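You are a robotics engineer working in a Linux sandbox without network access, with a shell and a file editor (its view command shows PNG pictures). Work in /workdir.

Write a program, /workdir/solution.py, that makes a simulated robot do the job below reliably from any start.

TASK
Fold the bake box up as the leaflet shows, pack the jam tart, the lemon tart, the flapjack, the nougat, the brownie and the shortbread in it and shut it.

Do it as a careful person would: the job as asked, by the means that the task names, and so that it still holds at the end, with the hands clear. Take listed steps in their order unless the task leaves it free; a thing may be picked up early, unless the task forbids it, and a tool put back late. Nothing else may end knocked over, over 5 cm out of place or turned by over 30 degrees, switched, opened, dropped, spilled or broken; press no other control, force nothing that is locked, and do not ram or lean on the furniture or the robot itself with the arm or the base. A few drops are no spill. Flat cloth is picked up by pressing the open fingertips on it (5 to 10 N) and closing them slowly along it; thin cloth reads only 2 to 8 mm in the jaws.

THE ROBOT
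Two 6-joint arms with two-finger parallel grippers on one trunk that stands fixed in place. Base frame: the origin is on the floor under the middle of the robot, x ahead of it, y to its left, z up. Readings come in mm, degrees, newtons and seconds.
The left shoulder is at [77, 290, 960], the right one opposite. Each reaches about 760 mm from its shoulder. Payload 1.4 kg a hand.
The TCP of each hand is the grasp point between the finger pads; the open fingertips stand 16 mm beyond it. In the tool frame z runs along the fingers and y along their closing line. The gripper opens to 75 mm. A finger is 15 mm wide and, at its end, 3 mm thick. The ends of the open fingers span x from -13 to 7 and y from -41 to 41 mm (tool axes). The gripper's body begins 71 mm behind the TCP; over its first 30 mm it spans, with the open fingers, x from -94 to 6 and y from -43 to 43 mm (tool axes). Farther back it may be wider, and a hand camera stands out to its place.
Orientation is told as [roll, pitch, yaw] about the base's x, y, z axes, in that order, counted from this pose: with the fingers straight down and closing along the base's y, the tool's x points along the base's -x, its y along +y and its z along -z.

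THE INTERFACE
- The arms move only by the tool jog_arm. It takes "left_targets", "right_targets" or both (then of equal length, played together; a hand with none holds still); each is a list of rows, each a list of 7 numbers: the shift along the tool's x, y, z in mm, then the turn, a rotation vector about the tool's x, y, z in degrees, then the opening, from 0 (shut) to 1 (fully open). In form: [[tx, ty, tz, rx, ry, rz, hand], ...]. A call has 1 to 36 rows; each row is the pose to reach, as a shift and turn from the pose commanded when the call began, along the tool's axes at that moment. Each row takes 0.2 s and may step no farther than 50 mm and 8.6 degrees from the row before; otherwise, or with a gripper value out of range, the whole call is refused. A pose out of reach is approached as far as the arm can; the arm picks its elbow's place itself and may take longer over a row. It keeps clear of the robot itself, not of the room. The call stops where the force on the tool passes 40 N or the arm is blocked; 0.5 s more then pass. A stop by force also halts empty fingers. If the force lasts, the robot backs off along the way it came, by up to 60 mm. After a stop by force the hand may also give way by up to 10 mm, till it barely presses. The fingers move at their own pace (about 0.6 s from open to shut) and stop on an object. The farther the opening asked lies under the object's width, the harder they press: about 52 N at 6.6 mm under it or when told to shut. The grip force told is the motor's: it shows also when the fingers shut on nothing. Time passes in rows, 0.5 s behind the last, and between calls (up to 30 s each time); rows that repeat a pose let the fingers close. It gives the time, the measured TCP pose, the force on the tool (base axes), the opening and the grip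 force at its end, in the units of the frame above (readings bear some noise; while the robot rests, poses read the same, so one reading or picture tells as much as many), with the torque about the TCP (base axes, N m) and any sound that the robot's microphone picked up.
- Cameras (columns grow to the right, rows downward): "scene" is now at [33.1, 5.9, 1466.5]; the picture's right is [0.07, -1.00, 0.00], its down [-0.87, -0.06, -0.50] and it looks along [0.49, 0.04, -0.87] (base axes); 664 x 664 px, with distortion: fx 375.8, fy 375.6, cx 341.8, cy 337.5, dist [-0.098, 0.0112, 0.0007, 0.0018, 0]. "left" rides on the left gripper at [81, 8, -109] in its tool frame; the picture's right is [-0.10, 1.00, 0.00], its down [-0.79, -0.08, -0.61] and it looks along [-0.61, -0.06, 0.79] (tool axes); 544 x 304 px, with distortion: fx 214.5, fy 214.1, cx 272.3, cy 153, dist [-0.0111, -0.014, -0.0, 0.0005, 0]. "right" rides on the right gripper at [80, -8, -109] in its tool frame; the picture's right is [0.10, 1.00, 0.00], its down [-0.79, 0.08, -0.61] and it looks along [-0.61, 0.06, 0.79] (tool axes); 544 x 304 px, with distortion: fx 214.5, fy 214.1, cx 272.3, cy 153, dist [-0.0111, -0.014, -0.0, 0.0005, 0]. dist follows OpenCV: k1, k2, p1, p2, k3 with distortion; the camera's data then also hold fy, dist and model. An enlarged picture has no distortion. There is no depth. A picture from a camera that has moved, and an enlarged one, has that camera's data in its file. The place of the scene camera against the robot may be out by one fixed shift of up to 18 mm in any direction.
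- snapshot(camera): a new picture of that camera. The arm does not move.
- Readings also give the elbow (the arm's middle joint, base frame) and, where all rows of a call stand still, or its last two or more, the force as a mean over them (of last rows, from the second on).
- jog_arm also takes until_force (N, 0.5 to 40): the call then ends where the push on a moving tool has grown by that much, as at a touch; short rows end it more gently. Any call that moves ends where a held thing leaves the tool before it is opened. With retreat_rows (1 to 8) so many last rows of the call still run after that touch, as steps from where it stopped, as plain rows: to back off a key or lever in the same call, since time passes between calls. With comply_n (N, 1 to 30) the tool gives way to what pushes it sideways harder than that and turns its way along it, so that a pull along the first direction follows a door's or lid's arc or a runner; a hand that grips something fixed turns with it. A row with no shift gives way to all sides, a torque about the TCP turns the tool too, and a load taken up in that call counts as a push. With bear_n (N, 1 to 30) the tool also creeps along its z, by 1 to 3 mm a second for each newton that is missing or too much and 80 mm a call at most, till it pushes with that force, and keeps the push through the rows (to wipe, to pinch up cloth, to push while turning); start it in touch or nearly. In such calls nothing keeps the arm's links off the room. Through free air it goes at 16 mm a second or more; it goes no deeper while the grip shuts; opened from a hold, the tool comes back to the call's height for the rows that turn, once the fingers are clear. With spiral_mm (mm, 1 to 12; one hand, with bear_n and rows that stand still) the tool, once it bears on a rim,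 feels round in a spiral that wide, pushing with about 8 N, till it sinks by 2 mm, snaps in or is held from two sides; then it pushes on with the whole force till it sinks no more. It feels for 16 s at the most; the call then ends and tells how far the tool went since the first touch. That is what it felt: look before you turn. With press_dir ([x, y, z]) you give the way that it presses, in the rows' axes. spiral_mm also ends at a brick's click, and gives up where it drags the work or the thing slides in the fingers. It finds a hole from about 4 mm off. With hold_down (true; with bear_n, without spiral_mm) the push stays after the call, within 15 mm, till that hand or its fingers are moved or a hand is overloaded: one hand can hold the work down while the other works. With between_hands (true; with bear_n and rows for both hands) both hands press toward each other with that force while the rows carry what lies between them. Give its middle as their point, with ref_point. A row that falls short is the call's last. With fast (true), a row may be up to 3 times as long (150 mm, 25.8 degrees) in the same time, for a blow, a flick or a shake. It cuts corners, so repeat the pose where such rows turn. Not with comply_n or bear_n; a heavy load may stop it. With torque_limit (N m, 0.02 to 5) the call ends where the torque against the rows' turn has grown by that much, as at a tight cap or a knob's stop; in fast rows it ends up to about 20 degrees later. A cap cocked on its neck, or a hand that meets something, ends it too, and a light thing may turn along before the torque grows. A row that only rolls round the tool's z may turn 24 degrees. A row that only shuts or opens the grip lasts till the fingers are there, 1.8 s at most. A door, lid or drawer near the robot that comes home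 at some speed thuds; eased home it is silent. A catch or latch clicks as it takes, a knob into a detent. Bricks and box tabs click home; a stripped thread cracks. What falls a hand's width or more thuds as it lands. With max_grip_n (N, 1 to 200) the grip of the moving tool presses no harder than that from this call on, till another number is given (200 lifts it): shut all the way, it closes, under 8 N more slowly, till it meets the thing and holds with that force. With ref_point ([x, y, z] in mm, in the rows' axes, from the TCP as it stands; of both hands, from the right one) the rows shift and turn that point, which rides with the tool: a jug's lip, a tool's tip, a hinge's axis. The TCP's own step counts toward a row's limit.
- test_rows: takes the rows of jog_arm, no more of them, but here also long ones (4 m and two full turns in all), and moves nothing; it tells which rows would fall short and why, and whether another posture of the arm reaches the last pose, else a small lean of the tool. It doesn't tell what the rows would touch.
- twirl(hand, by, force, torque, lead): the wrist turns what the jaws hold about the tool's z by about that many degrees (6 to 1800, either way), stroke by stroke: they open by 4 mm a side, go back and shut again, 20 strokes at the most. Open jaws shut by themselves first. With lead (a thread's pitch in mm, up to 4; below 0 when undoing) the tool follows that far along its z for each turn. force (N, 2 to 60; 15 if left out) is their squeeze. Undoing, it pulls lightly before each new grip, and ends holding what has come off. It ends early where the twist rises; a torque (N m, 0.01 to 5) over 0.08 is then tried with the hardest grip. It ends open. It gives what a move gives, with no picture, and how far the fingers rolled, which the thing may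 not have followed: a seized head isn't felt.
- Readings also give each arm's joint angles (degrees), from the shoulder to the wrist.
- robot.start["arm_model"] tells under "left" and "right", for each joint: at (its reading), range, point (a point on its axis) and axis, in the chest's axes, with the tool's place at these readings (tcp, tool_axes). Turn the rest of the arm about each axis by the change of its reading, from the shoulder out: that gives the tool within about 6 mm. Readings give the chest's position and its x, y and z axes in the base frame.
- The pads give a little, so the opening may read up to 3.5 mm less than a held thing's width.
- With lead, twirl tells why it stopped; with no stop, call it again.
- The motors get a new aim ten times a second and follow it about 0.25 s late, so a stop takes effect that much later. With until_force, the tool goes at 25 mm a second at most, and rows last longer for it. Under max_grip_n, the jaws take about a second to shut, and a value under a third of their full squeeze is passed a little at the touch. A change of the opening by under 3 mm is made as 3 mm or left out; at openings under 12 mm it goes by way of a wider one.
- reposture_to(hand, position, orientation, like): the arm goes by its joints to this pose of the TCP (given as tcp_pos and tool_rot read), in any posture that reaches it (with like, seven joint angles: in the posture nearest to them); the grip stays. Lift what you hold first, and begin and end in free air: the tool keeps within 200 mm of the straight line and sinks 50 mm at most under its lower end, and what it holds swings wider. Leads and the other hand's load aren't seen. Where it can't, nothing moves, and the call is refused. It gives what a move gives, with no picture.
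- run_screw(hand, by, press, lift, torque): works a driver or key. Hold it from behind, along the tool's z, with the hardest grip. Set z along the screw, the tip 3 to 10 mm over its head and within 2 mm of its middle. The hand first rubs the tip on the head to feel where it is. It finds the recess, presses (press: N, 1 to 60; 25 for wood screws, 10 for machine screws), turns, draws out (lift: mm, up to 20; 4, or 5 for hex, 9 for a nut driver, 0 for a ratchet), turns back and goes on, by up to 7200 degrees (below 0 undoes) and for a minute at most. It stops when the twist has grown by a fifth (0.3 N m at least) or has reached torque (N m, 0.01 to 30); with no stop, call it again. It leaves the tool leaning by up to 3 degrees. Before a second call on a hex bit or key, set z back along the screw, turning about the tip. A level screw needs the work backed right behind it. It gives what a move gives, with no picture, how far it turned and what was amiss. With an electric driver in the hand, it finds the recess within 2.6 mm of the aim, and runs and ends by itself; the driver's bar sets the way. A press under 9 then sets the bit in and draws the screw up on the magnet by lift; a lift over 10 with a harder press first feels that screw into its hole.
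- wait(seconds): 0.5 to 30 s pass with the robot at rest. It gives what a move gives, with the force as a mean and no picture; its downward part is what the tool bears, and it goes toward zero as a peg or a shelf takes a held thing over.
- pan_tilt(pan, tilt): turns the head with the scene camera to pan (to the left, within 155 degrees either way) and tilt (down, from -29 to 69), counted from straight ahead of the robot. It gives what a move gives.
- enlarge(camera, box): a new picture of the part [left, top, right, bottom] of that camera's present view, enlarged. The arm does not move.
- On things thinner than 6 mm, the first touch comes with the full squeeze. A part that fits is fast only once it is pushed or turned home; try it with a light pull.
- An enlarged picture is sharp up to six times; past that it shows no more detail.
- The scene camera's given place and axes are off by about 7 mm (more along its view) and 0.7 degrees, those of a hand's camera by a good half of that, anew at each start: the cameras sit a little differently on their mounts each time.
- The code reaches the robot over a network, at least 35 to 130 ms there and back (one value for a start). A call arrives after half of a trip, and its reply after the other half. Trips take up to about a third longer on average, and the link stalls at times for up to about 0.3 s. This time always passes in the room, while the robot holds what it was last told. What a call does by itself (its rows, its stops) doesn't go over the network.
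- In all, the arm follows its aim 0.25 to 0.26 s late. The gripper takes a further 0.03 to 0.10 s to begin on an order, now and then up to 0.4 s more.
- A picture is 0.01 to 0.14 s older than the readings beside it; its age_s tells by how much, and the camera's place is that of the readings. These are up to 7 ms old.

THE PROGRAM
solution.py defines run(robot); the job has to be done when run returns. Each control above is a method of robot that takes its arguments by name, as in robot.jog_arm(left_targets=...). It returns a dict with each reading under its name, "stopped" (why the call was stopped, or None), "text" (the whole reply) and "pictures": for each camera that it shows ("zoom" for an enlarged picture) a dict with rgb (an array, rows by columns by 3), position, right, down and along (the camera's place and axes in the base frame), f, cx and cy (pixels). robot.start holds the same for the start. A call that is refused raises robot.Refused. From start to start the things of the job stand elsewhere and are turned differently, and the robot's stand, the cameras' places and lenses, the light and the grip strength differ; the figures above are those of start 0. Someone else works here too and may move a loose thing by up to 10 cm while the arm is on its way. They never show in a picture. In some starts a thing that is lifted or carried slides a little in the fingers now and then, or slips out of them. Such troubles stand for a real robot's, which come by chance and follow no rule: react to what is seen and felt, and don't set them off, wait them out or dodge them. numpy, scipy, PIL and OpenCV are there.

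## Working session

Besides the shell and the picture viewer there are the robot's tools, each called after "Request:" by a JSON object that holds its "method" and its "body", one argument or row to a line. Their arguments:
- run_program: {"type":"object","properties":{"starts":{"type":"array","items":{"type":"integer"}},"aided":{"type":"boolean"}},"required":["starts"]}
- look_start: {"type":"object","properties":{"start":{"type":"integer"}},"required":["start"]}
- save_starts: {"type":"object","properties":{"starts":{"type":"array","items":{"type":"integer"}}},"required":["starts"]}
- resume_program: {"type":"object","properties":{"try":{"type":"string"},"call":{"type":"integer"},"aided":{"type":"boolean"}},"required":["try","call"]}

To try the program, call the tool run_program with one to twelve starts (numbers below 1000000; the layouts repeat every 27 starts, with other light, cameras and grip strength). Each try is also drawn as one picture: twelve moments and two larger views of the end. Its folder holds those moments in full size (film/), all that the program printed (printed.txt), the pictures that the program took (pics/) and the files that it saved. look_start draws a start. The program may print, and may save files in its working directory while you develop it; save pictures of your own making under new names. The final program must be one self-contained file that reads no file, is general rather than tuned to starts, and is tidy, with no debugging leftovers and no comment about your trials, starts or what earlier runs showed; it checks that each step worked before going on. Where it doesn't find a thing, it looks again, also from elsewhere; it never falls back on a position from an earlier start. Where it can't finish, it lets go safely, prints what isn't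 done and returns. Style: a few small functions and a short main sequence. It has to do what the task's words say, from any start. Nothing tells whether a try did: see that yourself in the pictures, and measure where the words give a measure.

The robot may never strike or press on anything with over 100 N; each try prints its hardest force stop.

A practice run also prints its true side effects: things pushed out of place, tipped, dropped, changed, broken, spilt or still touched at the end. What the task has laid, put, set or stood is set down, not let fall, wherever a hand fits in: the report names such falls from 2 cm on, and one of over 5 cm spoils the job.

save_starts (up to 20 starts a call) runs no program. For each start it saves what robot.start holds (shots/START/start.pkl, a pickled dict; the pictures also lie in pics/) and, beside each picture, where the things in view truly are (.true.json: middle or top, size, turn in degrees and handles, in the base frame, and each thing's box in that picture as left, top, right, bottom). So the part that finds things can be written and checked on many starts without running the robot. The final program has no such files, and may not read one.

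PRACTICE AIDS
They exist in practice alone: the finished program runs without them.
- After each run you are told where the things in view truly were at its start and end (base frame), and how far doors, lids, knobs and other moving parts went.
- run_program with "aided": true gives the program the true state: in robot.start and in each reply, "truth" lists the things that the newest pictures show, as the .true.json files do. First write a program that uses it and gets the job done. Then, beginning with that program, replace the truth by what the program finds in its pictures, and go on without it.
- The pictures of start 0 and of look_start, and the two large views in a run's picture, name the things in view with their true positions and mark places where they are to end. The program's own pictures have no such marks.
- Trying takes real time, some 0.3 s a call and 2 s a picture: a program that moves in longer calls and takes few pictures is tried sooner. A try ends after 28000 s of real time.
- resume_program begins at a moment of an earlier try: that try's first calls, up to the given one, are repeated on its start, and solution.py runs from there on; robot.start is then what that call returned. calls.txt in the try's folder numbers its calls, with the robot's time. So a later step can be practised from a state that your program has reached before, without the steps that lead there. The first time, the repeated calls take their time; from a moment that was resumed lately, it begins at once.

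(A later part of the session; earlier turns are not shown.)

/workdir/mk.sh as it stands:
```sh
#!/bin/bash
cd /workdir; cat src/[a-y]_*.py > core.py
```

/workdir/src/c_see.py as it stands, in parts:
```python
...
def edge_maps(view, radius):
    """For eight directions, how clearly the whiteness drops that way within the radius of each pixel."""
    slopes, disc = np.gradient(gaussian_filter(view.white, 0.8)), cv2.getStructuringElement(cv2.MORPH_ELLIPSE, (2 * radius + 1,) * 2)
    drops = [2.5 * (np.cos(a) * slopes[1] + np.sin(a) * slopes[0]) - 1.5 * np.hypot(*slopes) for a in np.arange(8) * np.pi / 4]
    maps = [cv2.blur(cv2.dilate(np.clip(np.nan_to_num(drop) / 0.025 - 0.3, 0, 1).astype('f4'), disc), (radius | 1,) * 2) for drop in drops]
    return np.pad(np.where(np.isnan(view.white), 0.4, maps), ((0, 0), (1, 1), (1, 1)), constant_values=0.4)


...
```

```bash
cd /workdir && cat src/d_plan.py src/e_fold.py
```

```text
class Jaws:
    """Poses of a hand that closes across a crease. Tilt raises the outer finger; lean and along suit the arm's reach."""

    def __init__(self, box, name, sign, lean, along):
        crease, self.out, _ = box.crease(name)
        self.sign, self.across = sign, np.cross(self.out, UP)
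        self.foot = np.array([*crease[:2], TABLE]) + along * self.across
        self.level = turn(self.out, lean) @ np.column_stack([-sign * self.across, sign * self.out, -UP])
        self.sideways = self.across * (self.level[:, 2] @ self.across) / self.level[2, 2]

    def __call__(self, inward, height, tilt, gap, push=(0, 0), finger=-1, squeeze=0.0, share=0.0):
        """The inner (-1) or outer (1) fingertip lies so far inward of the crease and so high, and pushes (inward, down)."""
        pose = Pose(self.foot - inward * self.out + height * (UP + self.sideways), turn(self.across, tilt) @ self.level,
                    gap - squeeze, -push[0] * self.out - push[1] * UP, TIP + finger * self.sign * gap / 2 * Y)
        pose.point = pose.point - finger * share * gap * self.out
        return pose


def jaw_styles(alongs, leans=(-20, -10, 0, 10, 20)):
    return {(sign, lean, along): 0.4 * abs(lean) + 0.04 * abs(along) for sign in (1, -1) for lean in leans for along in alongs}


def room_round(pose, balls):
    """How far the hand keeps from these balls, and its body from what may lie on the table."""
    hull = pose.hull()
    return min(clearance(np.c_[hull, np.full(len(hull), -1.5)], balls), hull[FINGER_SIDE == 0, 2].min() - TABLE - 22)


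class Work:
    """A hand's piece of work: its key poses in each style, the styles' costs, and the ways the other hand may hold the box."""

    def __init__(self, box, keys, styles, touched, pins=(), hands=HANDS):
        home = box.but(place=(0, 0, 0))
        walls, ways = home.balls(touched), [keys(home, *style) for style in styles]
        room = np.array([min(room_round(pose, walls) for pose in way) for way in ways])
        self.keys, self.styles, self.pins, self.hands = keys, list(styles), pins, hands
        self.costs = np.array(list(styles.values())) + 2 * np.maximum(0, 10 - room)
        self.p, self.R = np.array([[x.p for x in way] for way in ways]), np.array([[x.R for x in way] for way in ways])

    def scores(self, hand, places):
        """How well the hand can work in each style with the box at each of the places."""
        Z = turn(UP, places[:, 2])[:, None, None]
        p = (Z @ self.p[..., None])[..., 0] + places[:, None, None] * [1, 1, 0]
        return np.minimum(leeway(hand, p, Z @ self.R).min(-1), 25) - self.costs


def floor_pins(box, spots):
    """The ways to press the box down with both fingertips at one of the spots (u, v), the first of which are the best."""
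    def keys(box, spot, yaw, tilt):
        return [Pose(box.at(*spot, CARD), aim(box.place[2] + yaw, tilt, 0), 70, -17 * UP)]
    return Work(box, keys, {(spot, yaw, tilt): 0.3 * rank + 0.12 * abs(tilt) for rank, spot in enumerate(spots) for yaw in range(0, 360, 30)
                            for tilt in (0, 15, 30, 42, -20) if abs(spot[0]) + 35 * abs(np.sin(np.radians(yaw))) < 80}, ())


def best_pin(hand, box, pins, busy):
    """The best way for this hand to hold the box while it keeps clear of the busy arm, and how good that is."""
    scores, best = pins.scores(hand, box.place[None])[0], (-99, None)
    for i in np.argsort(-scores):
        if scores[i] <= max(best[0], -5):
            break
        keys = pins.keys(box, *pins.styles[i])
        score = min(scores[i], (clearance(arm_balls(hand, keys), busy) - 15) / 1.5 - pins.costs[i])
        keys[0].style = pins.styles[i]
        best = max(best, (score, keys[0]), key=lambda b: b[0])
    return best


def best_plan(work, box, hand, scores):
    """The plan (score, hand, style, the other hand's pin) for the best of the styles."""
    style, score, pin = work.styles[scores.argmax()], scores.max(), None
    if work.pins and score > 0:
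        keys = work.keys(box, *style)
        holds, pin = best_pin(other(hand), box, work.pins, arm_balls(hand, keys + [keys[1].shifted(90 * UP)]))
        score = min(score, holds + 4)
    return score, hand, style, pin


def plan_here(work, box):
    return max((best_plan(work, box, hand, work.scores(hand, box.place[None])[0]) for hand in work.hands), key=lambda p: p[0])


def grip_pose(box, side, sign, lean):
    """The open hand astride a side wall."""
    return Jaws(box, side, sign, lean, 0)(-24, 22, 0, 38, finger=1)


def grip_work(box):
    sides = [side for side in ('left side', 'right side') if box.angles[side] > 70]
    styles = {(side, sign, lean): 0.15 * abs(lean) for side in sides for sign in (1, -1) for lean in (-30, -15, 0, 15, 30)}
    return Work(box, lambda *style: [grip_pose(*style)], styles, [n for side in sides for n in family(side)])


def free_places(box, floor, places):
    """Whether the box lies on the table, clear of all else, at each of the places."""
    points = box.but(place=(0, 0, 0)).footprint()
    return floor((turn(UP, places[:, 2])[:, None] @ points[..., None])[..., 0][..., :2] + places[:, None, :2]).min(1) > 0


def plan_move(work, box, floor):
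    """The best place for this work that one hand can slide the box to: (the work's score there, place, hand, grip)."""
    places = np.array(list(itertools.product(range(270, 570, 20), range(30, 400, 20), range(-130, 60, 10))), float)
    grips, shift = grip_work(box), places - box.place
    for part in (1, 0.75, 0.5):
        shift = shift[free_places(box, floor, box.place + part * shift)]
    options = []
    for shifts in np.array_split(shift, len(shift) // 150 + 1):
        places = box.place + shifts
        holds = np.array([np.min([grips.scores(hand, box.place + t * shifts) for t in (0, 0.5, 1)], 0) for hand in HANDS])
        cost = 0.012 * np.hypot(*shifts[:, :2].T) + 0.02 * np.abs(shifts[:, 2]) + np.maximum(0, 14 - holds.max((0, 2)))
        cost += 0.02 * np.hypot(*(places[:, :2] - [370, 150]).T) + 0.04 * np.abs(places[:, 2] + 15)
        for hand in work.hands:
            scores = work.scores(hand, places)
            options += [(scores[i].max() - cost[i], cost[i], places[i], hand, scores[i], holds[:, i])
                        for i in np.nonzero(holds.max((0, 2)) > 3)[0]]
    best, tried = (-99, -99, None, None, None), []
    for hope, cost, place, hand, scores, holds in sorted(options, key=lambda o: -o[0]):
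        if hope < best[0] + 2 or len(tried) > 40:
            break
        if not any(hand == h and np.abs(place - p).sum() < 45 for h, p in tried):
            tried.append((hand, place))
            score = best_plan(work, box.but(place=place), hand, scores)[0]
            which, style = np.unravel_index(holds.argmax(), holds.shape)
            best = max(best, (score - cost, score, place, HANDS[which], grips.styles[style]), key=lambda b: b[0])
    return best[1:]


PRESS = 25
FLAPS = {'left side': 47.2, 'right side': 47.2, 'wall top': 50.6, 'front wall': 53, 'left lid wing': 38, 'right lid wing': 38, 'lid flap': 38}


def flap_work(box, name):
    def keys(box, *style):
        jaws = Jaws(box, name, *style)
        return [jaws(20, CARD, -3, 75), jaws(30, CARD, 38, 25)]
    return Work(box, keys, jaw_styles((-16, 0, 16) if 'wall' in name else (-30, 0, 30)), family(name))


def nip_stroke(arms, hand, jaws, depth, length, rest, top):
    """One fingertip pins the card down while the other nips the flap's edge, and the hand tilts to lift it."""
    span, height = polar(X, Y, rest)[:2] * length
    arms.move(hand, [jaws(depth, CARD, -2.5, span + depth, (0, PRESS), squeeze=13, share=0.3)] * 5, max_grip_n=12)
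    if arms.gap(hand) < span + depth - 11:
        return
    inside = arms.gap(hand) - span

    def chord(tilt):
        run, rise = polar(X, Y, tilt)[:2] * inside
        return run + np.sqrt(max(length ** 2 - (rise + height) ** 2, 400))
    steps = [(-2.5, 0.2), (-2.5, 0.1), (-2, 0), (-1, 0), (0, 0), (1, 0), (2.5, 0)] if rest < 8 else [(-1, 0.1), (1, 0)]
    steps += [(tilt, 0) for tilt in np.r_[np.arange(4, top, 3.5), [top] * 12]]
    arms.move(hand, [jaws(depth, CARD, tilt, chord(tilt), (0, PRESS), squeeze=8, share=share) for tilt, share in steps])
    note('  stroke %.1f/%.1f chord %.1f' % (inside, depth, chord(top)), hand)
    arms.move(hand, [jaws(depth, CARD, top / 2, min(75, chord(top) + 10), (0, 14)), jaws(depth, CARD, 0, 75, (0, 7))], 12)


def overfold(arms, hand, jaws, depth, length, peak, force):
    """Shuts the jaws on a raised flap, folds it far past upright and presses it down, as the card springs back by almost half."""
    arms.move(hand, [jaws(depth, CARD, 0, gap, (0, 18)) for gap in np.r_[np.arange(72, depth + 4, -4), [depth + 4] * 2]], max_grip_n=10)
    if arms.gap(hand) > depth + 9:
        arms.move(hand, [jaws(depth, CARD, 0, 75, (0, 7))], 12)
        return False
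    way = [jaws(depth, CARD, tilt, (depth * np.sin(np.radians(angle)) + 2) / np.cos(np.radians(angle - 90 - tilt)), (0, 18), share=0.3)
           for angle, tilt in zip(np.linspace(95, peak, 10), np.linspace(3, 36, 10))]
    radius = 0.62 * depth
    press = [jaws(*(radius * polar(-X, Y, angle) + 3 * Y)[:2], tilt, way[-1].gap, (0, load), finger=1)
             for angle, tilt, load in ((peak - 4, 28, force / 2), (peak + 2, 15, force), (peak - 6, 33, 5))]
    firm = bool(radius > 0.6 * length)
    arms.move(hand, way + (press[:2] if firm else way[-1:]), max_grip_n=20)
    arms.wait(5 if firm else 1)
    note('  over %.1f %s' % (way[-1].gap, arms.reply[hand + '_force']), hand)
    arms.move(hand, press[2:] * firm + [jaws(depth, CARD, 30, depth + 8, (0, 6)), jaws(depth, CARD, 15, 72, (0, 4)), jaws(depth, 8, 0, 75)], 14)
    return True


def fold_flap(job, name, peak, wanted):
    """Folds a flap with one hand until it rests at the wanted angle; with no peak, it is only raised."""
    arms, length = job.arms, FLAPS[name]
    hand, style, _ = job.stage(flap_work(job.box, name))
    arms.travel(hand, Jaws(job.box, name, *style)(22, 22, -2.5, 75))
    locked = 36
    for _ in range(6):
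        job.look(hand, name)
        rest, jaws = job.box.bend(name), Jaws(job.box, name, *style)
        if rest >= wanted:
            return
        nip = not peak or rest < locked
        depth = min(69 - length * np.cos(np.radians(rest)), 30 if nip else 1.27 * length)
        arms.move(hand, [jaws(depth, 22, -2.5, 75), jaws(depth, 7, -2.5, 75)] + [jaws(depth, -1, -2.5, 75)] * 2
                  + [jaws(depth, CARD, -2.5, 75, (0, PRESS if nip else 18), share=0.3 * nip)] * 2, 10)
        if nip:
            nip_stroke(arms, hand, jaws, depth, length, rest, 26 if rest < 8 else 36)
        elif not overfold(arms, hand, jaws, depth, length, peak, 34):
            locked = min(rest + 4, 55)
        arms.move(hand, [jaws(depth, 22, -2.5, 75)], 12)
    raise Trouble(f'the {name} does not stay up')


def ear_pose(box, name, angle, face, spin, toward, tilt):
    """The rear one of two fingers astride an ear touches it at this angle. The fingers' straight edge, which turns along
    by the share spin, and their lean are told as angles of the ear."""
    def heading(a):
        return np.degrees(np.arctan2(*polar(out, inward, a)[1::-1]))
    crease, out, inward = box.crease(name)
    along = np.cross(out, inward)
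    crease = crease + along * (TABLE + 14 - crease[2]) / along[2]
    edge = face + spin * np.clip(angle, 0, 70)
    R = aim(heading(toward), tilt, heading(edge) + 180 - heading(toward))
    rear = np.sign(R[:, 1] @ polar(out, inward, edge + (90 if face > 45 else -90)))
    finger = (HAND[FINGER_SIDE == rear] - TIP) @ R.T
    ray, push = polar(out, inward, angle), polar(out, inward, angle + 90)
    push = unit(push * [1, 1, 0])
    low, high = (np.max(finger[finger[:, 2] < height] @ push) for height in (8, 40))
    tip = crease + 42 * ray - (high + CARD / 2) * push
    pose = Pose([*tip[:2], TABLE + 13 + 34 * max(0, rear * R[2, 1])], R, 34, push * np.clip(angle / 100, 0, 1.3), TIP + 17 * rear * Y)
    pose.overhang, pose.clear = high - low, pose.shifted(-19 * push)
    return pose


def ear_work(box, name):
    """Pushed high up, an ear tips its side over and jams on the floor, so the fingertip has to lead."""
    def keys(box, *style):
        return [ear_pose(box, name, 0, *style).clear, ear_pose(box, name, 70, *style), ear_pose(box, name, 148, *style)]
    turns = [(180, 0), (180, 0.6), (150, 0), (120, 0), (90, 0.5), (0, 1), (20, 1)]
    leans = [(0, 0)] + list(itertools.product(range(0, 360, 30), (12, 24, 36)))
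    styles = {style: 0.2 * ear_pose(box, name, 148, *style).overhang + 0.15 * style[3] + 2 * style[1]
              for style in (a + b for a in turns for b in leans)
              if max(ear_pose(box, name, angle, *style).overhang for angle in (5, 30, 55)) < 2}
    pins = [(u, v) for v in (0, 100, -115, 160, 215) for u in (-40, 40)]
    return Work(box, keys, styles, [name], floor_pins(box, pins))


def fold_ear(job, name):
    """Sweeps an ear round until it rests square to its side."""
    hand, style, pin = job.stage(ear_work(job.box, name))
    job.hold(other(hand), pin)
    peak = 148
    for _ in range(3):
        job.arms.travel(hand, ear_pose(job.box, name, job.box.angles[name], *style).clear.shifted(50 * UP), 70)
        job.look(hand, name)
        way = [ear_pose(job.box, name, angle, *style) for angle in np.linspace(job.box.angles[name], peak, 14)]
        job.arms.move(hand, [way[0].clear.shifted(45 * UP), way[0].clear, way[0].clear] + way + way[-1:], 14)
        job.arms.wait(8)
        note('  over %s' % (job.arms.pose(hand).p - way[-1].p), hand)
        back = [ear_pose(job.box, name, angle, *style).shifted(0 * UP) for angle in np.linspace(peak, 65, 7)]
        job.arms.move(hand, back + [back[-1].shifted(55 * UP)], 14)
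        job.look(hand, name)
        if job.box.angles[name] > 76:
            return
        peak += min(1.5 * (87 - job.box.angles[name]), 15)
    raise Trouble(f'the {name} does not stay folded')


def carry_pose(jaws, fold, wall, gap, force=0):
    """The jaws hold the inner wall, which rested at the angle fold, and the front wall stands at the angle wall."""
    lean = min(90 - fold, 45) * (1 - wall / 90)
    tip = CARD / 2 * Y + 47.2 * polar(-X, Y, wall) + 28 * polar(-X, Y, np.interp(wall, [0, 10], [fold, 90 - lean]))
    return jaws(*tip[:2], -lean, gap, force * polar(-Y, X, wall)[:2], finger=0)


def carry_work(box):
    def keys(box, *style):
        return [carry_pose(Jaws(box, 'front wall', *style), box.bend('wall top'), wall, 28) for wall in (0, 45, 90)]
    return Work(box, keys, jaw_styles((-16, 0, 16)), family('front wall'), floor_pins(box, [(u, v) for v in (20, 35) for u in (0, -25, 25)]))


def raise_front(job):
    """Takes the raised inner wall by its faces and carries the front wall up with it."""
    hand, style, pin = job.stage(carry_work(job.box))
    job.hold(other(hand), pin)
    start = carry_pose(Jaws(job.box, 'front wall', *style), job.box.bend('wall top'), 0, 28)
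    job.arms.travel(hand, start.shifted(-50 * start.R[:, 2]), 100)
    job.look(hand, 'wall top')
    jaws, fold = Jaws(job.box, 'front wall', *style), job.box.bend('wall top')
    start = carry_pose(jaws, fold, 0, 28)
    job.arms.move(hand, [start.shifted(-50 * start.R[:, 2]), start] + [start.shifted(0 * UP, 0)] * 5, 12, max_grip_n=30)
    note('  pinched', hand)
    way = [carry_pose(jaws, fold, wall, 0, min(5, wall / 4)) for wall in np.linspace(5, 92, 16)]
    job.arms.move(hand, way + way[-1:] * 12)
    note('  carried', hand)
    back = [carry_pose(jaws, fold, wall, gap, force) for wall, gap, force in ((80, 0, 3), (68, 0, 1.5), (58, 0, 0), (58, 30, 0), (58, 30, 0))]
    job.arms.move(hand, back + [back[-1].shifted(-45 * back[-1].R[:, 2])], 12)
    job.look(hand, 'front wall', 'wall top')


def roll_way(jaws):
    """The inner finger stands the front wall up and rolls the inner wall over, while the outer one comes to back it."""
    way = []
    for wall, fold, tilt, play, inward, down in ((32, 20, 50, 0, 0, 0), (50, 33, 50, 0, 0.5, 0), (68, 45, 50, 0, 0.5, 0), (80, 55, 52, 5, 1, 0.5),
                                                 (82, 68, 52, 3, 0.5, 1.5), (83, 82, 46, 2, 0.5, 3), (84, 96, 38, 2, 0.5, 4), (85, 111, 30, 2, 0.5, 4.5)):
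        top, flap = polar(-X, Y, wall + min(fold, 45 + fold / 4)), polar(-X, Y, wall + fold)
        tip = CARD / 2 * (Y - polar(Y, X, wall + fold)) + 47.2 * polar(-X, Y, wall) + 6.7 * top + 32 * flap
        gap = (tip @ polar(Y, X, wall) + CARD / 2) / np.sin(np.radians(wall + tilt)) + play
        way.append(jaws(*tip[:2], -tilt, gap if wall > 75 else 20, (inward, down)))
    return way


def roll_work(box):
    def keys(box, *style):
        jaws = Jaws(box, 'front wall', *style)
        return [*roll_way(jaws)[::4], jaws(8, CARD, 0, 10)]
    pins = [(u, v) for v in (100, 60, 160) for u in (0, -40, 40)]
    return Work(box, keys, jaw_styles((-16, 0, 16)), family('front wall'), floor_pins(box, pins))


def roll_front(job):
    """Rolls the inner wall down over the ears, squeezes its tabs along the floor and presses them into their slots."""
    arms = job.arms
    hand, style, pin = job.stage(roll_work(job.box))
    job.hold(other(hand), pin)
    jaws = Jaws(job.box, 'front wall', *style)
    arms.travel(hand, roll_way(jaws)[0].shifted(30 * UP + 25 * jaws.out), 100)
    job.look(hand)
    jaws = Jaws(job.box, 'front wall', *style)
    arms.follow(hand, roll_way(jaws), 5, max_grip_n=30)
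    note('  rolled', hand)
    way = [jaws(40, 29, -18, 48, (0, 5)), jaws(39, 18, -8, 44, (0, 7)), jaws(36, 8, 0, 40, (0, 10)), jaws(36, CARD, 0, 38, (0, 14))]
    arms.move(hand, [pose for pose in way for _ in range(3)], 10)
    note('  down', hand)
    arms.move(hand, [jaws(-CARD / 2, CARD, 0, max(gap, 9.5), (0, 5), finger=1, squeeze=max(gap, 9.5) - gap + 6)
                     for gap in np.r_[np.arange(38, 6, -2), [6] * 10]], max_grip_n=60)
    note('  squeezed', hand)
    shut = 6 < arms.gap(hand) < 11
    loose = jaws(3.3, 6, 0, min(75, arms.gap(hand) + (20 if shut else 50)), finger=0)
    arms.move(hand, [loose] * 4 + [loose.shifted(70 * UP)], 12)
    if not shut:
        raise Trouble('the inner wall does not go down')
    above = jaws(5.5, 70, 0, 1, finger=0)
    arms.follow(hand, [above, above.shifted(-14 * UP)], max_grip_n=10)
    arms.move(hand, [jaws(5.5, 47, 0, 1, (0, force), finger=0) for force in (0, 0, 14, 28, 28, 28, 28, 14, 0)] + [above], 10)
    note('  pressed', hand)


def square_side(job, name):
    """Pinches a side wall upright: where it leans out, its ear stands too high for the inner wall to pass."""
    styles = {(name, sign, lean): 0.15 * abs(lean) for sign in (1, -1) for lean in (-30, -15, 0, 15, 30)}
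    hand, style, _ = job.stage(Work(job.box, lambda *style: [grip_pose(*style)], styles, family(name)))
    job.arms.travel(hand, grip_pose(job.box, *style).shifted(50 * UP))
    job.look(hand, name)
    jaws = Jaws(job.box, *style, 0)
    way = [jaws(-5, 72, 0, 38, finger=0), jaws(-2, 22, 0, 38, finger=0)] + [jaws(1.5, 22, 4, 0, finger=0)] * 12
    job.arms.move(hand, way, 14, max_grip_n=12)
    note('  squared', hand)
    job.arms.move(hand, [jaws(1, 22, 2, 10, finger=0), way[1], way[1], way[0]], 14)
    job.look(hand, name)
```

```bash
cd /workdir && cat src/f_pack.py src/g_shut.py src/h_job.py dev.py
```

```text
# Length, width and height of each pastry, and its place (u, v) in the box.
FOOD = {'jam tart': (42, 41, 17, (-49, 29)), 'lemon tart': (42, 41, 17, (49, 29)), 'flapjack': (42, 36, 18, (-49, -27)),
        'nougat': (40, 30, 20, (0, 30)), 'brownie': (38, 38, 20, (49, -27)), 'shortbread': (44, 28, 17, (0, -24))}
PAD = np.array([-3, 0, 11.0])


def pick_pose(name, spot, twist, lean):
    """The open jaws round a pastry that lies at the spot (x, y, z of its foot, yaw)."""
    length, width, height, _ = FOOD[name]
    return Pose(spot[:3] + height / 2 * UP, aim(spot[3] + twist, lean, 0), 18 + (length if twist % 180 else width), tool_point=PAD)


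def best_pick(job, hand, name, liked=15):
    """How well this hand can take the pastry, and in which style."""
    things = np.vstack([job.box.balls()] + [[*(spot[:3] + 9 * UP), 21] for n, spot in job.food.items() if n != name])
    options = []
    for twist, lean in itertools.product(range(0, 360, 15 if 'tart' in name else 90), range(-20, 36, 5)):
        pose = pick_pose(name, job.food[name], twist, lean)
        cost = 0.3 * abs(lean - liked) + 0.3 * (pose.gap - 18 - FOOD[name][1]) + 2 * max(0, 8 - room_round(pose, things))
        options.append((min(reach(hand, [pose, pose.shifted(50 * UP)]), 20) - cost, (twist, lean)))
    return max(options)


def slot_pose(box, name, twist, lean, gap=0):
    return Pose(box.at(*FOOD[name][3], CARD + FOOD[name][2] / 2), aim(box.place[2] + twist, lean, 0), gap, tool_point=PAD)


def slot_work(box, names, hands, liked):
    def keys(box, *style):
        return [slot_pose(box, name, *style, FOOD[name][1]).shifted(height * UP) for name in names for height in (0, 65)]
    return Work(box, keys, {(twist, lean): 0.2 * abs(lean - liked) for twist in range(0, 360, 90) for lean in range(-5, 36, 5)}, (), hands=hands)


def pack(job, name):
    """Carries a pastry to its place in the box, low and in a light grip."""
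    arms, picks = job.arms, {hand: best_pick(job, hand, name) for hand in HANDS}
    best = max(picks.values())
    if best[0] < -10:
        raise Trouble(f'no hand reaches the {name}')
    hand, style, _ = job.stage(slot_work(job.box, [name], [h for h in HANDS if picks[h][0] > min(best[0] - 1, 10)], best[1][1]))
    arms.travel(hand, pick_pose(name, job.food[name], *best_pick(job, hand, name, style[1])[1]).shifted(50 * UP), 85)
    job.look_at_food(hand, name)
    grip = best_pick(job, hand, name, style[1])[1]
    pose = pick_pose(name, job.food[name], *grip)
    arms.follow(hand, [pose.shifted(30 * UP), pose], 3)
    arms.move(hand, [pose.shifted(0 * UP, 0)] * 10, max_grip_n=4)
    width = arms.gap(hand)
    note('  took %s %s' % (name, grip), hand)
    arms.travel(hand, slot_pose(job.box, name, *style).shifted(62 * UP), 68)
    job.look(hand)
    pose = slot_pose(job.box, name, *style).shifted(0.2 * abs(grip[1] - style[1]) * UP)
    arms.follow(hand, [pose.shifted(55 * UP), pose.shifted(25 * UP), pose], 3)
    note('  put', hand)
    loose = pose.shifted(0 * UP, width + 8)
    arms.move(hand, [loose] * 4 + [loose.shifted(60 * UP)], 10)


def lift_pose(box, wall, flap, sign, lean, along, gap=26):
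    """The jaws astride the lid flap, with the back wall and the flap at these angles."""
    R, t = box.but({'back wall': wall, 'lid': 0, 'lid flap': flap}).frame('lid flap')
    return Pose(t + R @ [along, 281, 0], R @ turn(UP, lean) @ np.column_stack([sign * X, sign * UP, -Y]), gap)


def lift_work(box):
    def keys(box, *style):
        return [lift_pose(box, wall, 66, *style) for wall in (30, 0, 62)]
    return Work(box, keys, jaw_styles((-35, 0, 35)), family('lid'), floor_pins(box, [(u, v) for v in (5, -20) for u in (0, -35, 35)]))


def raise_back(job):
    """Takes the lid by its flap and lifts it, so that the back wall stays partly up."""
    hand, style, pin = job.stage(lift_work(job.box))
    job.hold(other(hand), pin)
    start = lift_pose(job.box, job.box.angles['back wall'], max(job.box.angles['lid flap'], 58), *style)
    job.arms.travel(hand, start.shifted(-45 * start.R[:, 2]))
    job.look(hand, 'back wall')
    rest = job.box.angles['back wall']
    start = lift_pose(job.box, rest, max(job.box.angles['lid flap'], 58), *style)
    job.arms.move(hand, [start.shifted(-45 * start.R[:, 2]), start] + [start.shifted(0 * UP, 1)] * 5, 12, max_grip_n=15)
    note('  pinched', hand)
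    job.arms.follow(hand, [lift_pose(job.box, wall, 66, *style, 1) for wall in np.linspace(rest, 62, 7)], 3)
    job.arms.wait(4)
    note('  lifted', hand)
    way = [lift_pose(job.box, wall, 60, *style, gap) for wall, gap in [(42, 1), (24, 1)] + [(24, 30)] * 3]
    job.arms.move(hand, way + [way[-1].shifted(-45 * way[-1].R[:, 2])], 14)
    job.look(hand, 'back wall')


def lid_pose(jaws, lid, gap=72, force=0):
    """The inner finger holds the lid at this angle, and the outer one is behind the back wall."""
    along = np.interp(lid, [0, 55, 66, 90], [122, 60, 53, 48])
    tip = 50 * Y + along * polar(Y, X, lid)
    return jaws(*tip[:2], -30, gap, ((130 / along + force) * polar(X, Y, min(lid + 15, 80)))[:2])


def swing_way(box, jaws):
    """The inner finger pushes the lid's end until the back wall stands. Then it wipes down the lid, so that the box does not tip."""
    way = []
    for wall, back, below in [(box.angles['back wall'], 45, 28), *np.linspace((box.angles['back wall'], 10, 28), (85 - box.angles['lid'], 5, 22), 10)]:
        tip = 47.2 * polar(-X, Y, wall) + 143.3 * polar(-X, Y, wall + box.angles['lid']) - [back, below, 0]
        way.append(jaws(tip[0], max(tip[1], 12), -30, np.clip(2 * tip[1] - 20, 6, 72)))
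    return way + [lid_pose(jaws, lid) for lid in np.linspace(5, 55, 11)]


def shut_work(box):
    def rear_keys(box, *style):
        jaws = Jaws(box, 'back wall', *style)
        return swing_way(box, jaws)[::5] + [lid_pose(jaws, 90)]

    def front_keys(box, *style):
        jaws = Jaws(box, 'front wall', *style)
        return [jaws(-6, 36, -30, 72), jaws(14, 56, -22, 72), jaws(25, 95, -22, 72)]
    return Work(box, rear_keys, jaw_styles((-20, 0, 20)), PANELS, Work(box, front_keys, jaw_styles((-20, 0, 20)), PANELS))


def shut(job):
    """One hand swings the lid over and holds it; the other props the box, then bends the lid flap in and presses the lid home."""
    arms = job.arms
    rear, style, pin = job.stage(shut_work(job.box))
    front = other(rear)
    ahead = Jaws(job.box, 'front wall', *pin.style)
    arms.travel(front, ahead(-30, 50, -30, 72), 100)
    job.look(front)
    ahead, behind = Jaws(job.box, 'front wall', *pin.style), Jaws(job.box, 'back wall', *style)
    arms.follow(front, [ahead(-68, 6, -30, 72, finger=1)] * 2, 2)
    arms.move(front, [ahead(-68, 0, -30, 72, (0, force), finger=1) for force in (0, 12)], 10)
    arms.travel(rear, swing_way(job.box, behind)[0], 200)
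    arms.move(rear, swing_way(job.box, behind), 10)
    job.look(None); zoom(job)
    arms.move(front, [ahead(-68, 0, -30, 72, finger=1), ahead(-30, 50, -26, 72), ahead(-30, 57, -22, 72)], 10)
    lag = arms.follow(rear, [lid_pose(behind, lid, gap) for lid, gap in ((58, 72), (62, 72), (65, 64), (65, 58))], 4)
    job.look(None); zoom(job)
    x = np.zeros(6)
    for inward, force in ((-15, 0), (-5, 1), (5, 2), (12, 3), (12, 3)):
        x = arms.follow(front, [pose := ahead(inward, 57, -22, 72, (force, 0))], 4, x)
        job.look(None)
        note('%s %s' % (inward, arms.pose(front).p - pose.p))
    zoom(job)
    for lid in (69, 73, 77, 81, 83, 83):
        lag = arms.follow(rear, [pose := lid_pose(behind, lid, 58, 2)], 12, lag)
        job.look(None)
        note('%s %s' % (lid, arms.pose(rear).p - pose.p))
    zoom(job)
    arms.move(front, [ahead(-15, 60, -22, 72), ahead(-15, 100, -22, 72), ahead(25, 100, -22, 72)], 12)
    job.look(None)
    for force in (3, 8, 16):
        arms.move(front, [ahead(22, 50, -22, 72, (0, force))] * 3, 8)
        job.look(None)
    zoom(job)
    arms.wait(20)
    arms.move(rear, [lid_pose(behind, 90, 72).shifted(height * UP) for height in (10, 50)], 10)
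    job.look(None)
    arms.move(front, [ahead(22, 50, -22, 72), ahead(22, 100, -22, 72)], 8)
    job.look(None)


class Job:
    """The robot, what it knows of the box and the table, and the hand that holds the box down."""

    def __init__(self, robot):
        self.robot, self.arms = robot, Arms(robot)
        self.cameras = Cameras(self.arms)
        self.box = self.floor = self.held = None

    def get_ready(self):
        """Finds the blank, calibrates arms and cameras on it, and maps the free part of the table."""
        self.arms.park(*HANDS)
        for pan, tilt in ((6, 62), (22, 56), (-10, 66)):
            self.robot.pan_tilt(pan=pan, tilt=tilt)
            seen, blank = find_blank(self.cameras.scene())
            keep('blank', seen, blank)
            if agreement(seen, blank) > 0.6:
                self.box, view = calibrate(self.cameras, blank), self.cameras.scene()
                seen.white = view.white
                if agreement(seen, blank) > 0.55:
                    R = turn(UP, self.box.place[2] - blank.place[2])
                    seen = seen.moved(self.box.at(0, 0) - blank.at(0, 0), R, blank.at(0, 0))
                    self.cameras.mounts['scene'] = np.r_[seen.eye - view.eye, spin_of(seen.axes.T @ view.axes)]
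                    self.floor = floor_map(seen, self.box)
                    keep('floor', seen, self.box)
                    return
        raise Trouble('the blank is not to be seen')

    def look(self, hand, *names):
        """Measures the box and the named creases from a hand, and trims the hand's height and tilt for this posture."""
        self.arms.zero[hand] = self.arms.usual_zero[hand]
        view = self.cameras.hand(hand)
        pose = self.arms.pose(hand)
        seen, box = match(view, self.box, pose.point, (10, 10, 4, 0, 0, 3, 1.2, 1.2, 0), names)
        keep('look', view, self.box, seen, box, pose, names)
        if agreement(seen, box) < 0.55:
            raise Trouble('the box is not where it was')
        R = seen.axes.T @ view.axes
        self.box = box
        self.arms.zero[hand] = self.arms.zero[hand] + inverse(hand, seen.eye + R @ (pose.p - view.eye), R @ pose.R)[0] - self.arms.joints(hand)

    def survey(self, *names):
        """Finds the box and the named creases again from the head."""
        self.clear(*HANDS)
        box, slack = self.box, (20, 20, 6, 0, 0, 2, 0.1, 0.1, 0)
        for span in (126, 12):
            view = self.cameras.scene(None if span > 50 else np.vstack([box.footprint(), Box(box.place).footprint()]))
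            seen, box = match(view, box, view.eye, slack, names, span)
        keep('survey', view, self.box, seen, box, None, names)
        if agreement(seen, box) < 0.5:
            raise Trouble('the box is not to be seen')
        self.box = box

    def hold(self, hand, pin):
        self.arms.travel(hand, pin.shifted(25 * UP))
        self.arms.move(hand, [pin.shifted(0 * UP), pin], 10)
        self.held = hand, pin

    def clear(self, *hands):
        """Takes these hands off the box and out of the way; the one that holds it goes last."""
        holder, pin = self.held or (None, None)
        self.arms.park(*(hand for hand in hands if hand != holder))
        if holder in hands:
            self.held = None
            self.arms.move(holder, [pin.shifted(0 * UP), pin.shifted(30 * UP)], 12)
            self.arms.park(holder)

    def slide(self, place, hand, grip):
        """Takes the box by a side wall and slides it to the place."""
        self.clear(other(hand))
        self.arms.travel(hand, grip_pose(self.box, *grip).shifted(50 * UP))
        self.look(hand)
        start, pose = self.box.place, grip_pose(self.box, *grip)
        self.arms.move(hand, [pose.shifted(50 * UP), pose] + [pose.shifted(0 * UP, 1.6)] * 4, 14, max_grip_n=12)
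        way = [grip_pose(self.box.but(place=start + t * (place - start)), *grip) for t in np.linspace(0, 1, 12)]
        self.arms.move(hand, [pose.shifted(0 * UP, 1.6) for pose in way + way[-1:]], 12)
        note('  slid', hand)
        self.arms.move(hand, [way[-1]] * 3 + [way[-1].shifted(50 * UP)], 14)
        self.box = self.box.but(place=place)
        self.look(hand)

    def stage(self, work):
        """Finds a good plan for the work, and slides the box to a better place first where that is needed."""
        if self.held:
            self.clear(*HANDS)
        for _ in range(3):
            plan = plan_here(work, self.box)
            if plan[0] > 15 or max(self.box.angles['left side'], self.box.angles['right side']) < 70:
                break
            score, *move = plan_move(work, self.box, self.floor)
            note('plan %.0f -> %.0f %s' % (plan[0], score, move))
            if score < plan[0] + 4:
                break
            self.slide(*move)
        else:
            plan = plan_here(work, self.box)
        note('plan %.0f %s %s' % plan[:3])
        if plan[0] < 0:
            raise Trouble('no hand reaches the box there')
        self.clear(*(HANDS if plan[3] else [other(plan[1])]))
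        return plan[1:]
import os; os.environ['OMP_NUM_THREADS']=os.environ['OPENBLAS_NUM_THREADS']='1'
import core
from core import *
import pickle
cv2.setNumThreads(1)
np.set_printoptions(precision=1, suppress=True, linewidth=200)
def truth(r): return {t['name']: t for t in r.get('truth', [])}
def tangles(r): return {n[9:]: t['now'] for n, t in truth(r).items() if 'now' in t}
SHORT={n:''.join(w[0] for w in n.split()).upper() for n in PANELS}; SHORT['lid']='LID'
class D: job=None; last={}; place=None; n=0; angles={}; true=None; food={}; log=None; calls=0
def out(*a): print(*a,file=D.log,flush=True)
def note(tag,h=None):
    A=D.job.arms; an=D.angles
    ch=' '.join('%s %.0f'%(SHORT[n],a) for n,a in an.items() if abs(a-D.last.get(n,0))>1.5)
    D.last.update({n:a for n,a in an.items() if abs(a-D.last.get(n,0))>1.5})
    pl=''
    if D.true is not None and (D.place is None or np.abs(D.true-D.place).max()>1.5): D.place=D.true; pl=str(D.true.round().astype(int))
    out('%3.0f #%d'%(A.reply['time_s'],D.calls),tag,'|',ch,pl,'' if h is None else 'g %.1f f %.0f'%(A.gap(h),A.reply[h+'_finger_force']))
def slim(x):
    if not isinstance(x,View): return x
    return dict(picture=dict(x.picture),eye=x.eye,axes=x.axes,mask=np.packbits(np.isnan(x.white)),tool=(x.in_tool.eye,x.in_tool.axes) if hasattr(x,'in_tool') else None)
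def fat(x):
    if not (isinstance(x,dict) and 'picture' in x): return x
    v=View(x['picture']); v.eye,v.axes=x['eye'],x['axes']; v.white[np.unpackbits(x['mask'])[:v.white.size].reshape(v.white.shape)>0]=np.nan
    if x['tool']: v.in_tool=copy.copy(v); v.in_tool.eye,v.in_tool.axes=x['tool']
    return v
def load(f):
    d=pickle.load(open(f,'rb')); d['args']=[fat(x) for x in d['args']]; return d
def keep(kind,*args):
    A=D.job.arms
    pickle.dump(dict(args=[slim(x) for x in args],true=D.true,angles=dict(D.angles),food=dict(D.food),zero=dict(A.zero),q={h:A.joints(h)-A.zero[h] for h in HANDS}),open('%03d_%s.pkl'%(D.n,kind),'wb'))
    if kind in('look','survey'):
        view,_,seen,box,pose,names=args
        note('  %s%d %.2f %s z%.1f t%.1f %s'%(kind,D.n,agreement(seen,box),(box.place-(0 if D.true is None else D.true[:3])).round().astype(int),0 if pose is None else (seen.eye+seen.axes.T@view.axes@(pose.point-view.eye)-pose.point)[2],np.linalg.norm(spin_of(seen.axes.T@view.axes)),' '.join('%s=%.0f'%(SHORT[n],box.bend(n)) for n in names)))
    D.n+=1
core.note=note; core.keep=keep
def hear(r):
    D.angles.update(tangles(r)); t=truth(r); b=t.get('bake box')
    if b: D.true=np.array([*b['centre'][:2],b['yaw'],b['tilt']])
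    D.food.update({n:np.array([*x['centre'],x['yaw']]) for n,x in t.items() if n in FOOD})
    for l in r.get('text','').split('\n'):
        if any(w in l for w in ('sound','hear','click','thud')): out('   ',l[:150])
    return r
def listen(robot):
    for name in ('jog_arm','snapshot','wait','enlarge','reposture_to','pan_tilt'):
        def wrapped(f=getattr(robot,name),**kw):
            D.calls+=1; return hear(f(**kw))
        setattr(robot,name,wrapped)
def begin(robot):
    D.log=open('log.txt','w'); listen(robot); hear(robot.start)
    if 'left_tcp_pos' not in robot.start: robot.start=robot.wait(seconds=.5)
    job=D.job=Job(robot); core.zoom=zoom
    return job
def zoom(job): job.cameras.scene(job.box.footprint())
```

```bash
cd /workdir && cat my/t13.py my/t15.py my/t10.py my/t8.py my/lay.py my/draw.py; grep -n "def search_place" -A22 my/src_v2/c_see.py; ls runs | tail -15; ls runs/063_start4 | head -60
```

```text
from draw import *
from dev import load
import glob,core,time
from multiprocessing import Pool
core.note=lambda t:print(t,end=' ')
def f(r):
    D=[load(f) for f in sorted(glob.glob(r+'/*sight.pkl'))]; v=load(r+'/000_blank.pkl')['args'][0]; w=v.white; v=View(v.picture); v.white=w; v.blank_out(BOARD); t=time.time()
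    seen,b=match(v,Box((430,150,0)),v.eye,(20,20,5,0,0,15,.7,.7,0),(),264,180); print(r[-7:],'%.2f %.0fs'%(agreement(seen,b),time.time()-t),b.place-D[0]['true'][:3],end=' ')
    if len(D)==8:
        for d in D: d['args'][0].blank_out(BOARD)
        t=time.time(); b2,e=calibration([(d['args'][0],HANDS[i//4],d['q'][HANDS[i//4]]) for i,d in enumerate(D)],b); print(b2.place-D[0]['true'][:3],'%.0fs'%(time.time()-t),end='')
    print(flush=True); return seen,b
import pickle; pickle.dump(Pool(2).map(f,sorted(glob.glob('/workdir/runs/063*'))),open('blanks.pkl','wb'))
from draw import *
from dev import load
import glob
ims=[]
for a in sys.argv[1:]:
    r,s,n=a.split(':'); f=glob.glob('/workdir/runs/%03d_start%s/%03d_*.pkl'%(int(r),s,int(n)))[0]; d=load(f)
    im=drawn(*d['args'][2:4]); ims.append(cv2.resize(im,(544,304)) if im.shape[0]==304 else np.pad(im:=cv2.resize(im,None,fx=(k:=min(304/im.shape[0],544/im.shape[1])),fy=k,interpolation=cv2.INTER_AREA),((0,304-im.shape[0]),(0,544-im.shape[1]),(0,0))))
sheet(ims,min(3,len(ims)))
from t8 import *
ims=[]
for v,b in pickle.load(open('blanks.pkl','rb')):
    F=floor_map(v,b); g=level_grid((500,100,TABLE),650,3.5)[::-1,::-1][40:-50]; im=v.colours(g).astype('u1')[...,::-1].copy()
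    im[np.isnan(v.sample(v.project(g)))]//=2; cs=cv2.findContours(np.uint8(F(g[...,:2])>0),cv2.RETR_LIST,1)[0]; cv2.drawContours(im,cs,-1,(255,0,0),1); ims.append(im)
sheet(ims,4)
from draw import *
import pickle,time
from lay import layout
def start(s):
    st=pickle.load(open(f'/workdir/shots/{s}/start.pkl','rb')); pic=st['pictures']['scene']
    class Rb: start=st
    A=Arms(Rb); v=View(pic)
    v.blank_out(arm_parts('left',A.pose('left'))+arm_parts('right',A.pose('right')))
    return v
if __name__=='__main__':
  ims=[]
  for s in range(0,30):
    v=start(s); T=layout(s)
    col=lambda p:np.array([np.median(v.sample(v.project(np.array(p)+np.array(list(itertools.product(range(-8,9,4),range(-8,9,4),[0])))),v.rgb[...,k])) for k in range(3)]).astype(int)
    P=np.array([T[n]['centre'] for n in FOOD]); c=P.mean(0)
    if s%3==1: print(s,*[col(p+9*UP) for p in P],'tray',col(P[:4].mean(0)-9*UP))
    g=np.stack(np.meshgrid(np.arange(130,-130,-1.5),np.arange(130,-130,-1.5),[0],indexing='ij'),-1)[:,:,0]+c
    q=v.project(g).astype('f4'); ims.append(cv2.remap(v.picture['rgb'],q[...,0],q[...,1],1)[...,::-1])
  sheet(ims,10)
import json,glob,numpy as np
FOOD=('jam tart','lemon tart','flapjack','nougat','brownie','shortbread')
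def layout(s):
    T={}
    for f in sorted(glob.glob(f'/workdir/shots/{s}/pics/*.true.json')):
        d=json.load(open(f))
        for t in (d if isinstance(d,list) else d['things']): T[t['name']]=t
    return T
if __name__=='__main__':
    for s in range(27):
        T=layout(s); f=lambda n:[round(x) for x in (*T[n]['centre'][:2],T[n]['yaw'])] if n in T else None
        P=np.array([T[n]['centre'][:2] for n in FOOD if n in T])
        print(s,f('bake box'),f('baking tray'),len(P),P.min(0),P.max(0),[(n,f(n)) for n,v in T.items() if not n.startswith('bak') and n not in FOOD])
import sys; sys.path.insert(0,'/workdir')
from core import *
np.set_printoptions(precision=1, suppress=True, linewidth=200)
def drawn(view,box,k=1,names=PANELS):
    im=view.picture['rgb'][...,::-1].copy(); im[np.isnan(view.white)]//=2
    im=cv2.resize(im,None,fx=k,fy=k,interpolation=cv2.INTER_CUBIC); B=Borders(view,box,names); d=B.find(view,1.5)[1]
    for q,g in zip(B.pixels,d):
        if np.isfinite(g): cv2.circle(im,tuple(int(round(v)) for v in (q+.5)*k-.5),1,(0,200,0) if g>.04 else (0,0,255),-1)
    return im
def sheet(ims,c,f='/workdir/my/v.jpg'):
    ims=ims+[ims[0]*0]*(-len(ims)%c); cv2.imwrite(f,np.vstack([np.hstack(ims[i:i+c]) for i in range(0,len(ims),c)]),[cv2.IMWRITE_JPEG_QUALITY,90])
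121:def search_place(view, box, span, turn_span, step, names=PANELS):
122-    """The place near the box's own at which its outline fits the view best."""
123-    borders = Borders(view, box, names, outline_only=True)
124-    points, outs = borders.points[::2] - box.at(0, 0), edges(box)[1][borders.index[::2]]
125-    offsets = np.arange(-span, span + 0.1, step)
126-    shifts = np.array(list(itertools.product(offsets, offsets, [0])))
127-    best = (-np.inf, box.place)
128-    for yaw in np.arange(-turn_span, turn_span + 0.1, step / 2.5):
129-        R = turn(UP, yaw)
130-        inner, outer = (view.sample(view.project((points + k * outs) @ R.T + box.at(0, 0) + shifts[:, None])) for k in (-step, step))
131-        scores = np.nansum(np.clip(inner - outer, -0.15, 0.15), 1) - 2e-3 * (np.linalg.norm(shifts, axis=1) + abs(yaw))
132-        best = max(best, (scores.max(), box.place + shifts[scores.argmax()] + yaw * UP), key=lambda b: b[0])
133-    return box.but(place=best[1])
134-
135-
136-def search_angle(view, box, options):
137-    """Of these options for some creases' angles, the one that fits the view best."""
138-    names = family(next(iter(options[0])))
139-    return box.but(max(options, key=lambda angles: Borders(view, box.but(angles), names).evidence(view).sum()))
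140-
141-
142-def refine(view, box, pivot, slack, loose=(), names=PANELS, reaches=(6, 4, 2.5, 1.5)):
143-    """Fits the box's place, the loose creases and, within its slack, the camera's pose to the borders in the view."""
060_start18
061_start18
062_start18
063_start1
063_start12
063_start16
063_start19
063_start2
063_start21
063_start22
063_start24
063_start25
063_start4
063_start6
063_start7
000_blank.pkl
001_sight.pkl
002_sight.pkl
003_sight.pkl
004_sight.pkl
005_sight.pkl
006_sight.pkl
007_sight.pkl
008_sight.pkl
009_floor.pkl
010_look.pkl
011_look.pkl
012_look.pkl
013_look.pkl
014_look.pkl
015_look.pkl
calls.txt
film
film.png
log.txt
pics
printed.txt
solution.py
```

```bash
cd /workdir && sed -i 's/drops = \[2.5 \* (np.cos(a)/drops = [-2.5 * (np.cos(a)/' src/c_see.py && ./mk.sh && cd my && time OMP_NUM_THREADS=1 OPENBLAS_NUM_THREADS=1 python3 t13.py
```

```text
_start1 1.00 4s [ 3.8 13.3 -0.3] cal 8 rms 0.43 [-6.3 -0.  -0.1] 17s
start16 1.00 3s [ -1.4 -10.5  -0.5] cal 8 rms 0.37 [-3.8  6.4  0.5] 18s
start12 1.00 3s [-10.   -5.5   0. ] 
_start2 0.99 4s [4.9 1.6 0. ] 
start19 1.00 3s [14.1  0.2 -0.5] cal 8 rms 0.34 [ 2.7 -2.1 -0.3] 18s
start21 1.00 3s [11.  -9.   0.1] cal 8 rms 0.35 [ 6.1 -0.2  0.2] 24s
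start25 1.00 3s [  2.7 -20.4  -0.3] 
start22 1.00 3s [ 5.8  7.5 -0.1] cal 8 rms 0.42 [12.4 -3.6 -2.1] 14s
_start4 1.00 3s [-8.6  7.   0.8] cal 8 rms 0.33 [1.8 6.1 1. ] 16s
start24 1.00 3s [11.  11.4 -0.5] cal 8 rms 0.38 [-0.6  0.7  0.1] 26s
_start6 0.99 3s [-12.1  -0.6   0.4] cal 8 rms 0.39 [-8.4  1.5  0.7] 30s
_start7 0.99 2s [-4.   3.2  0.2] 
real	1m54.201s
user	3m19.157s
sys	0m2.069s
```

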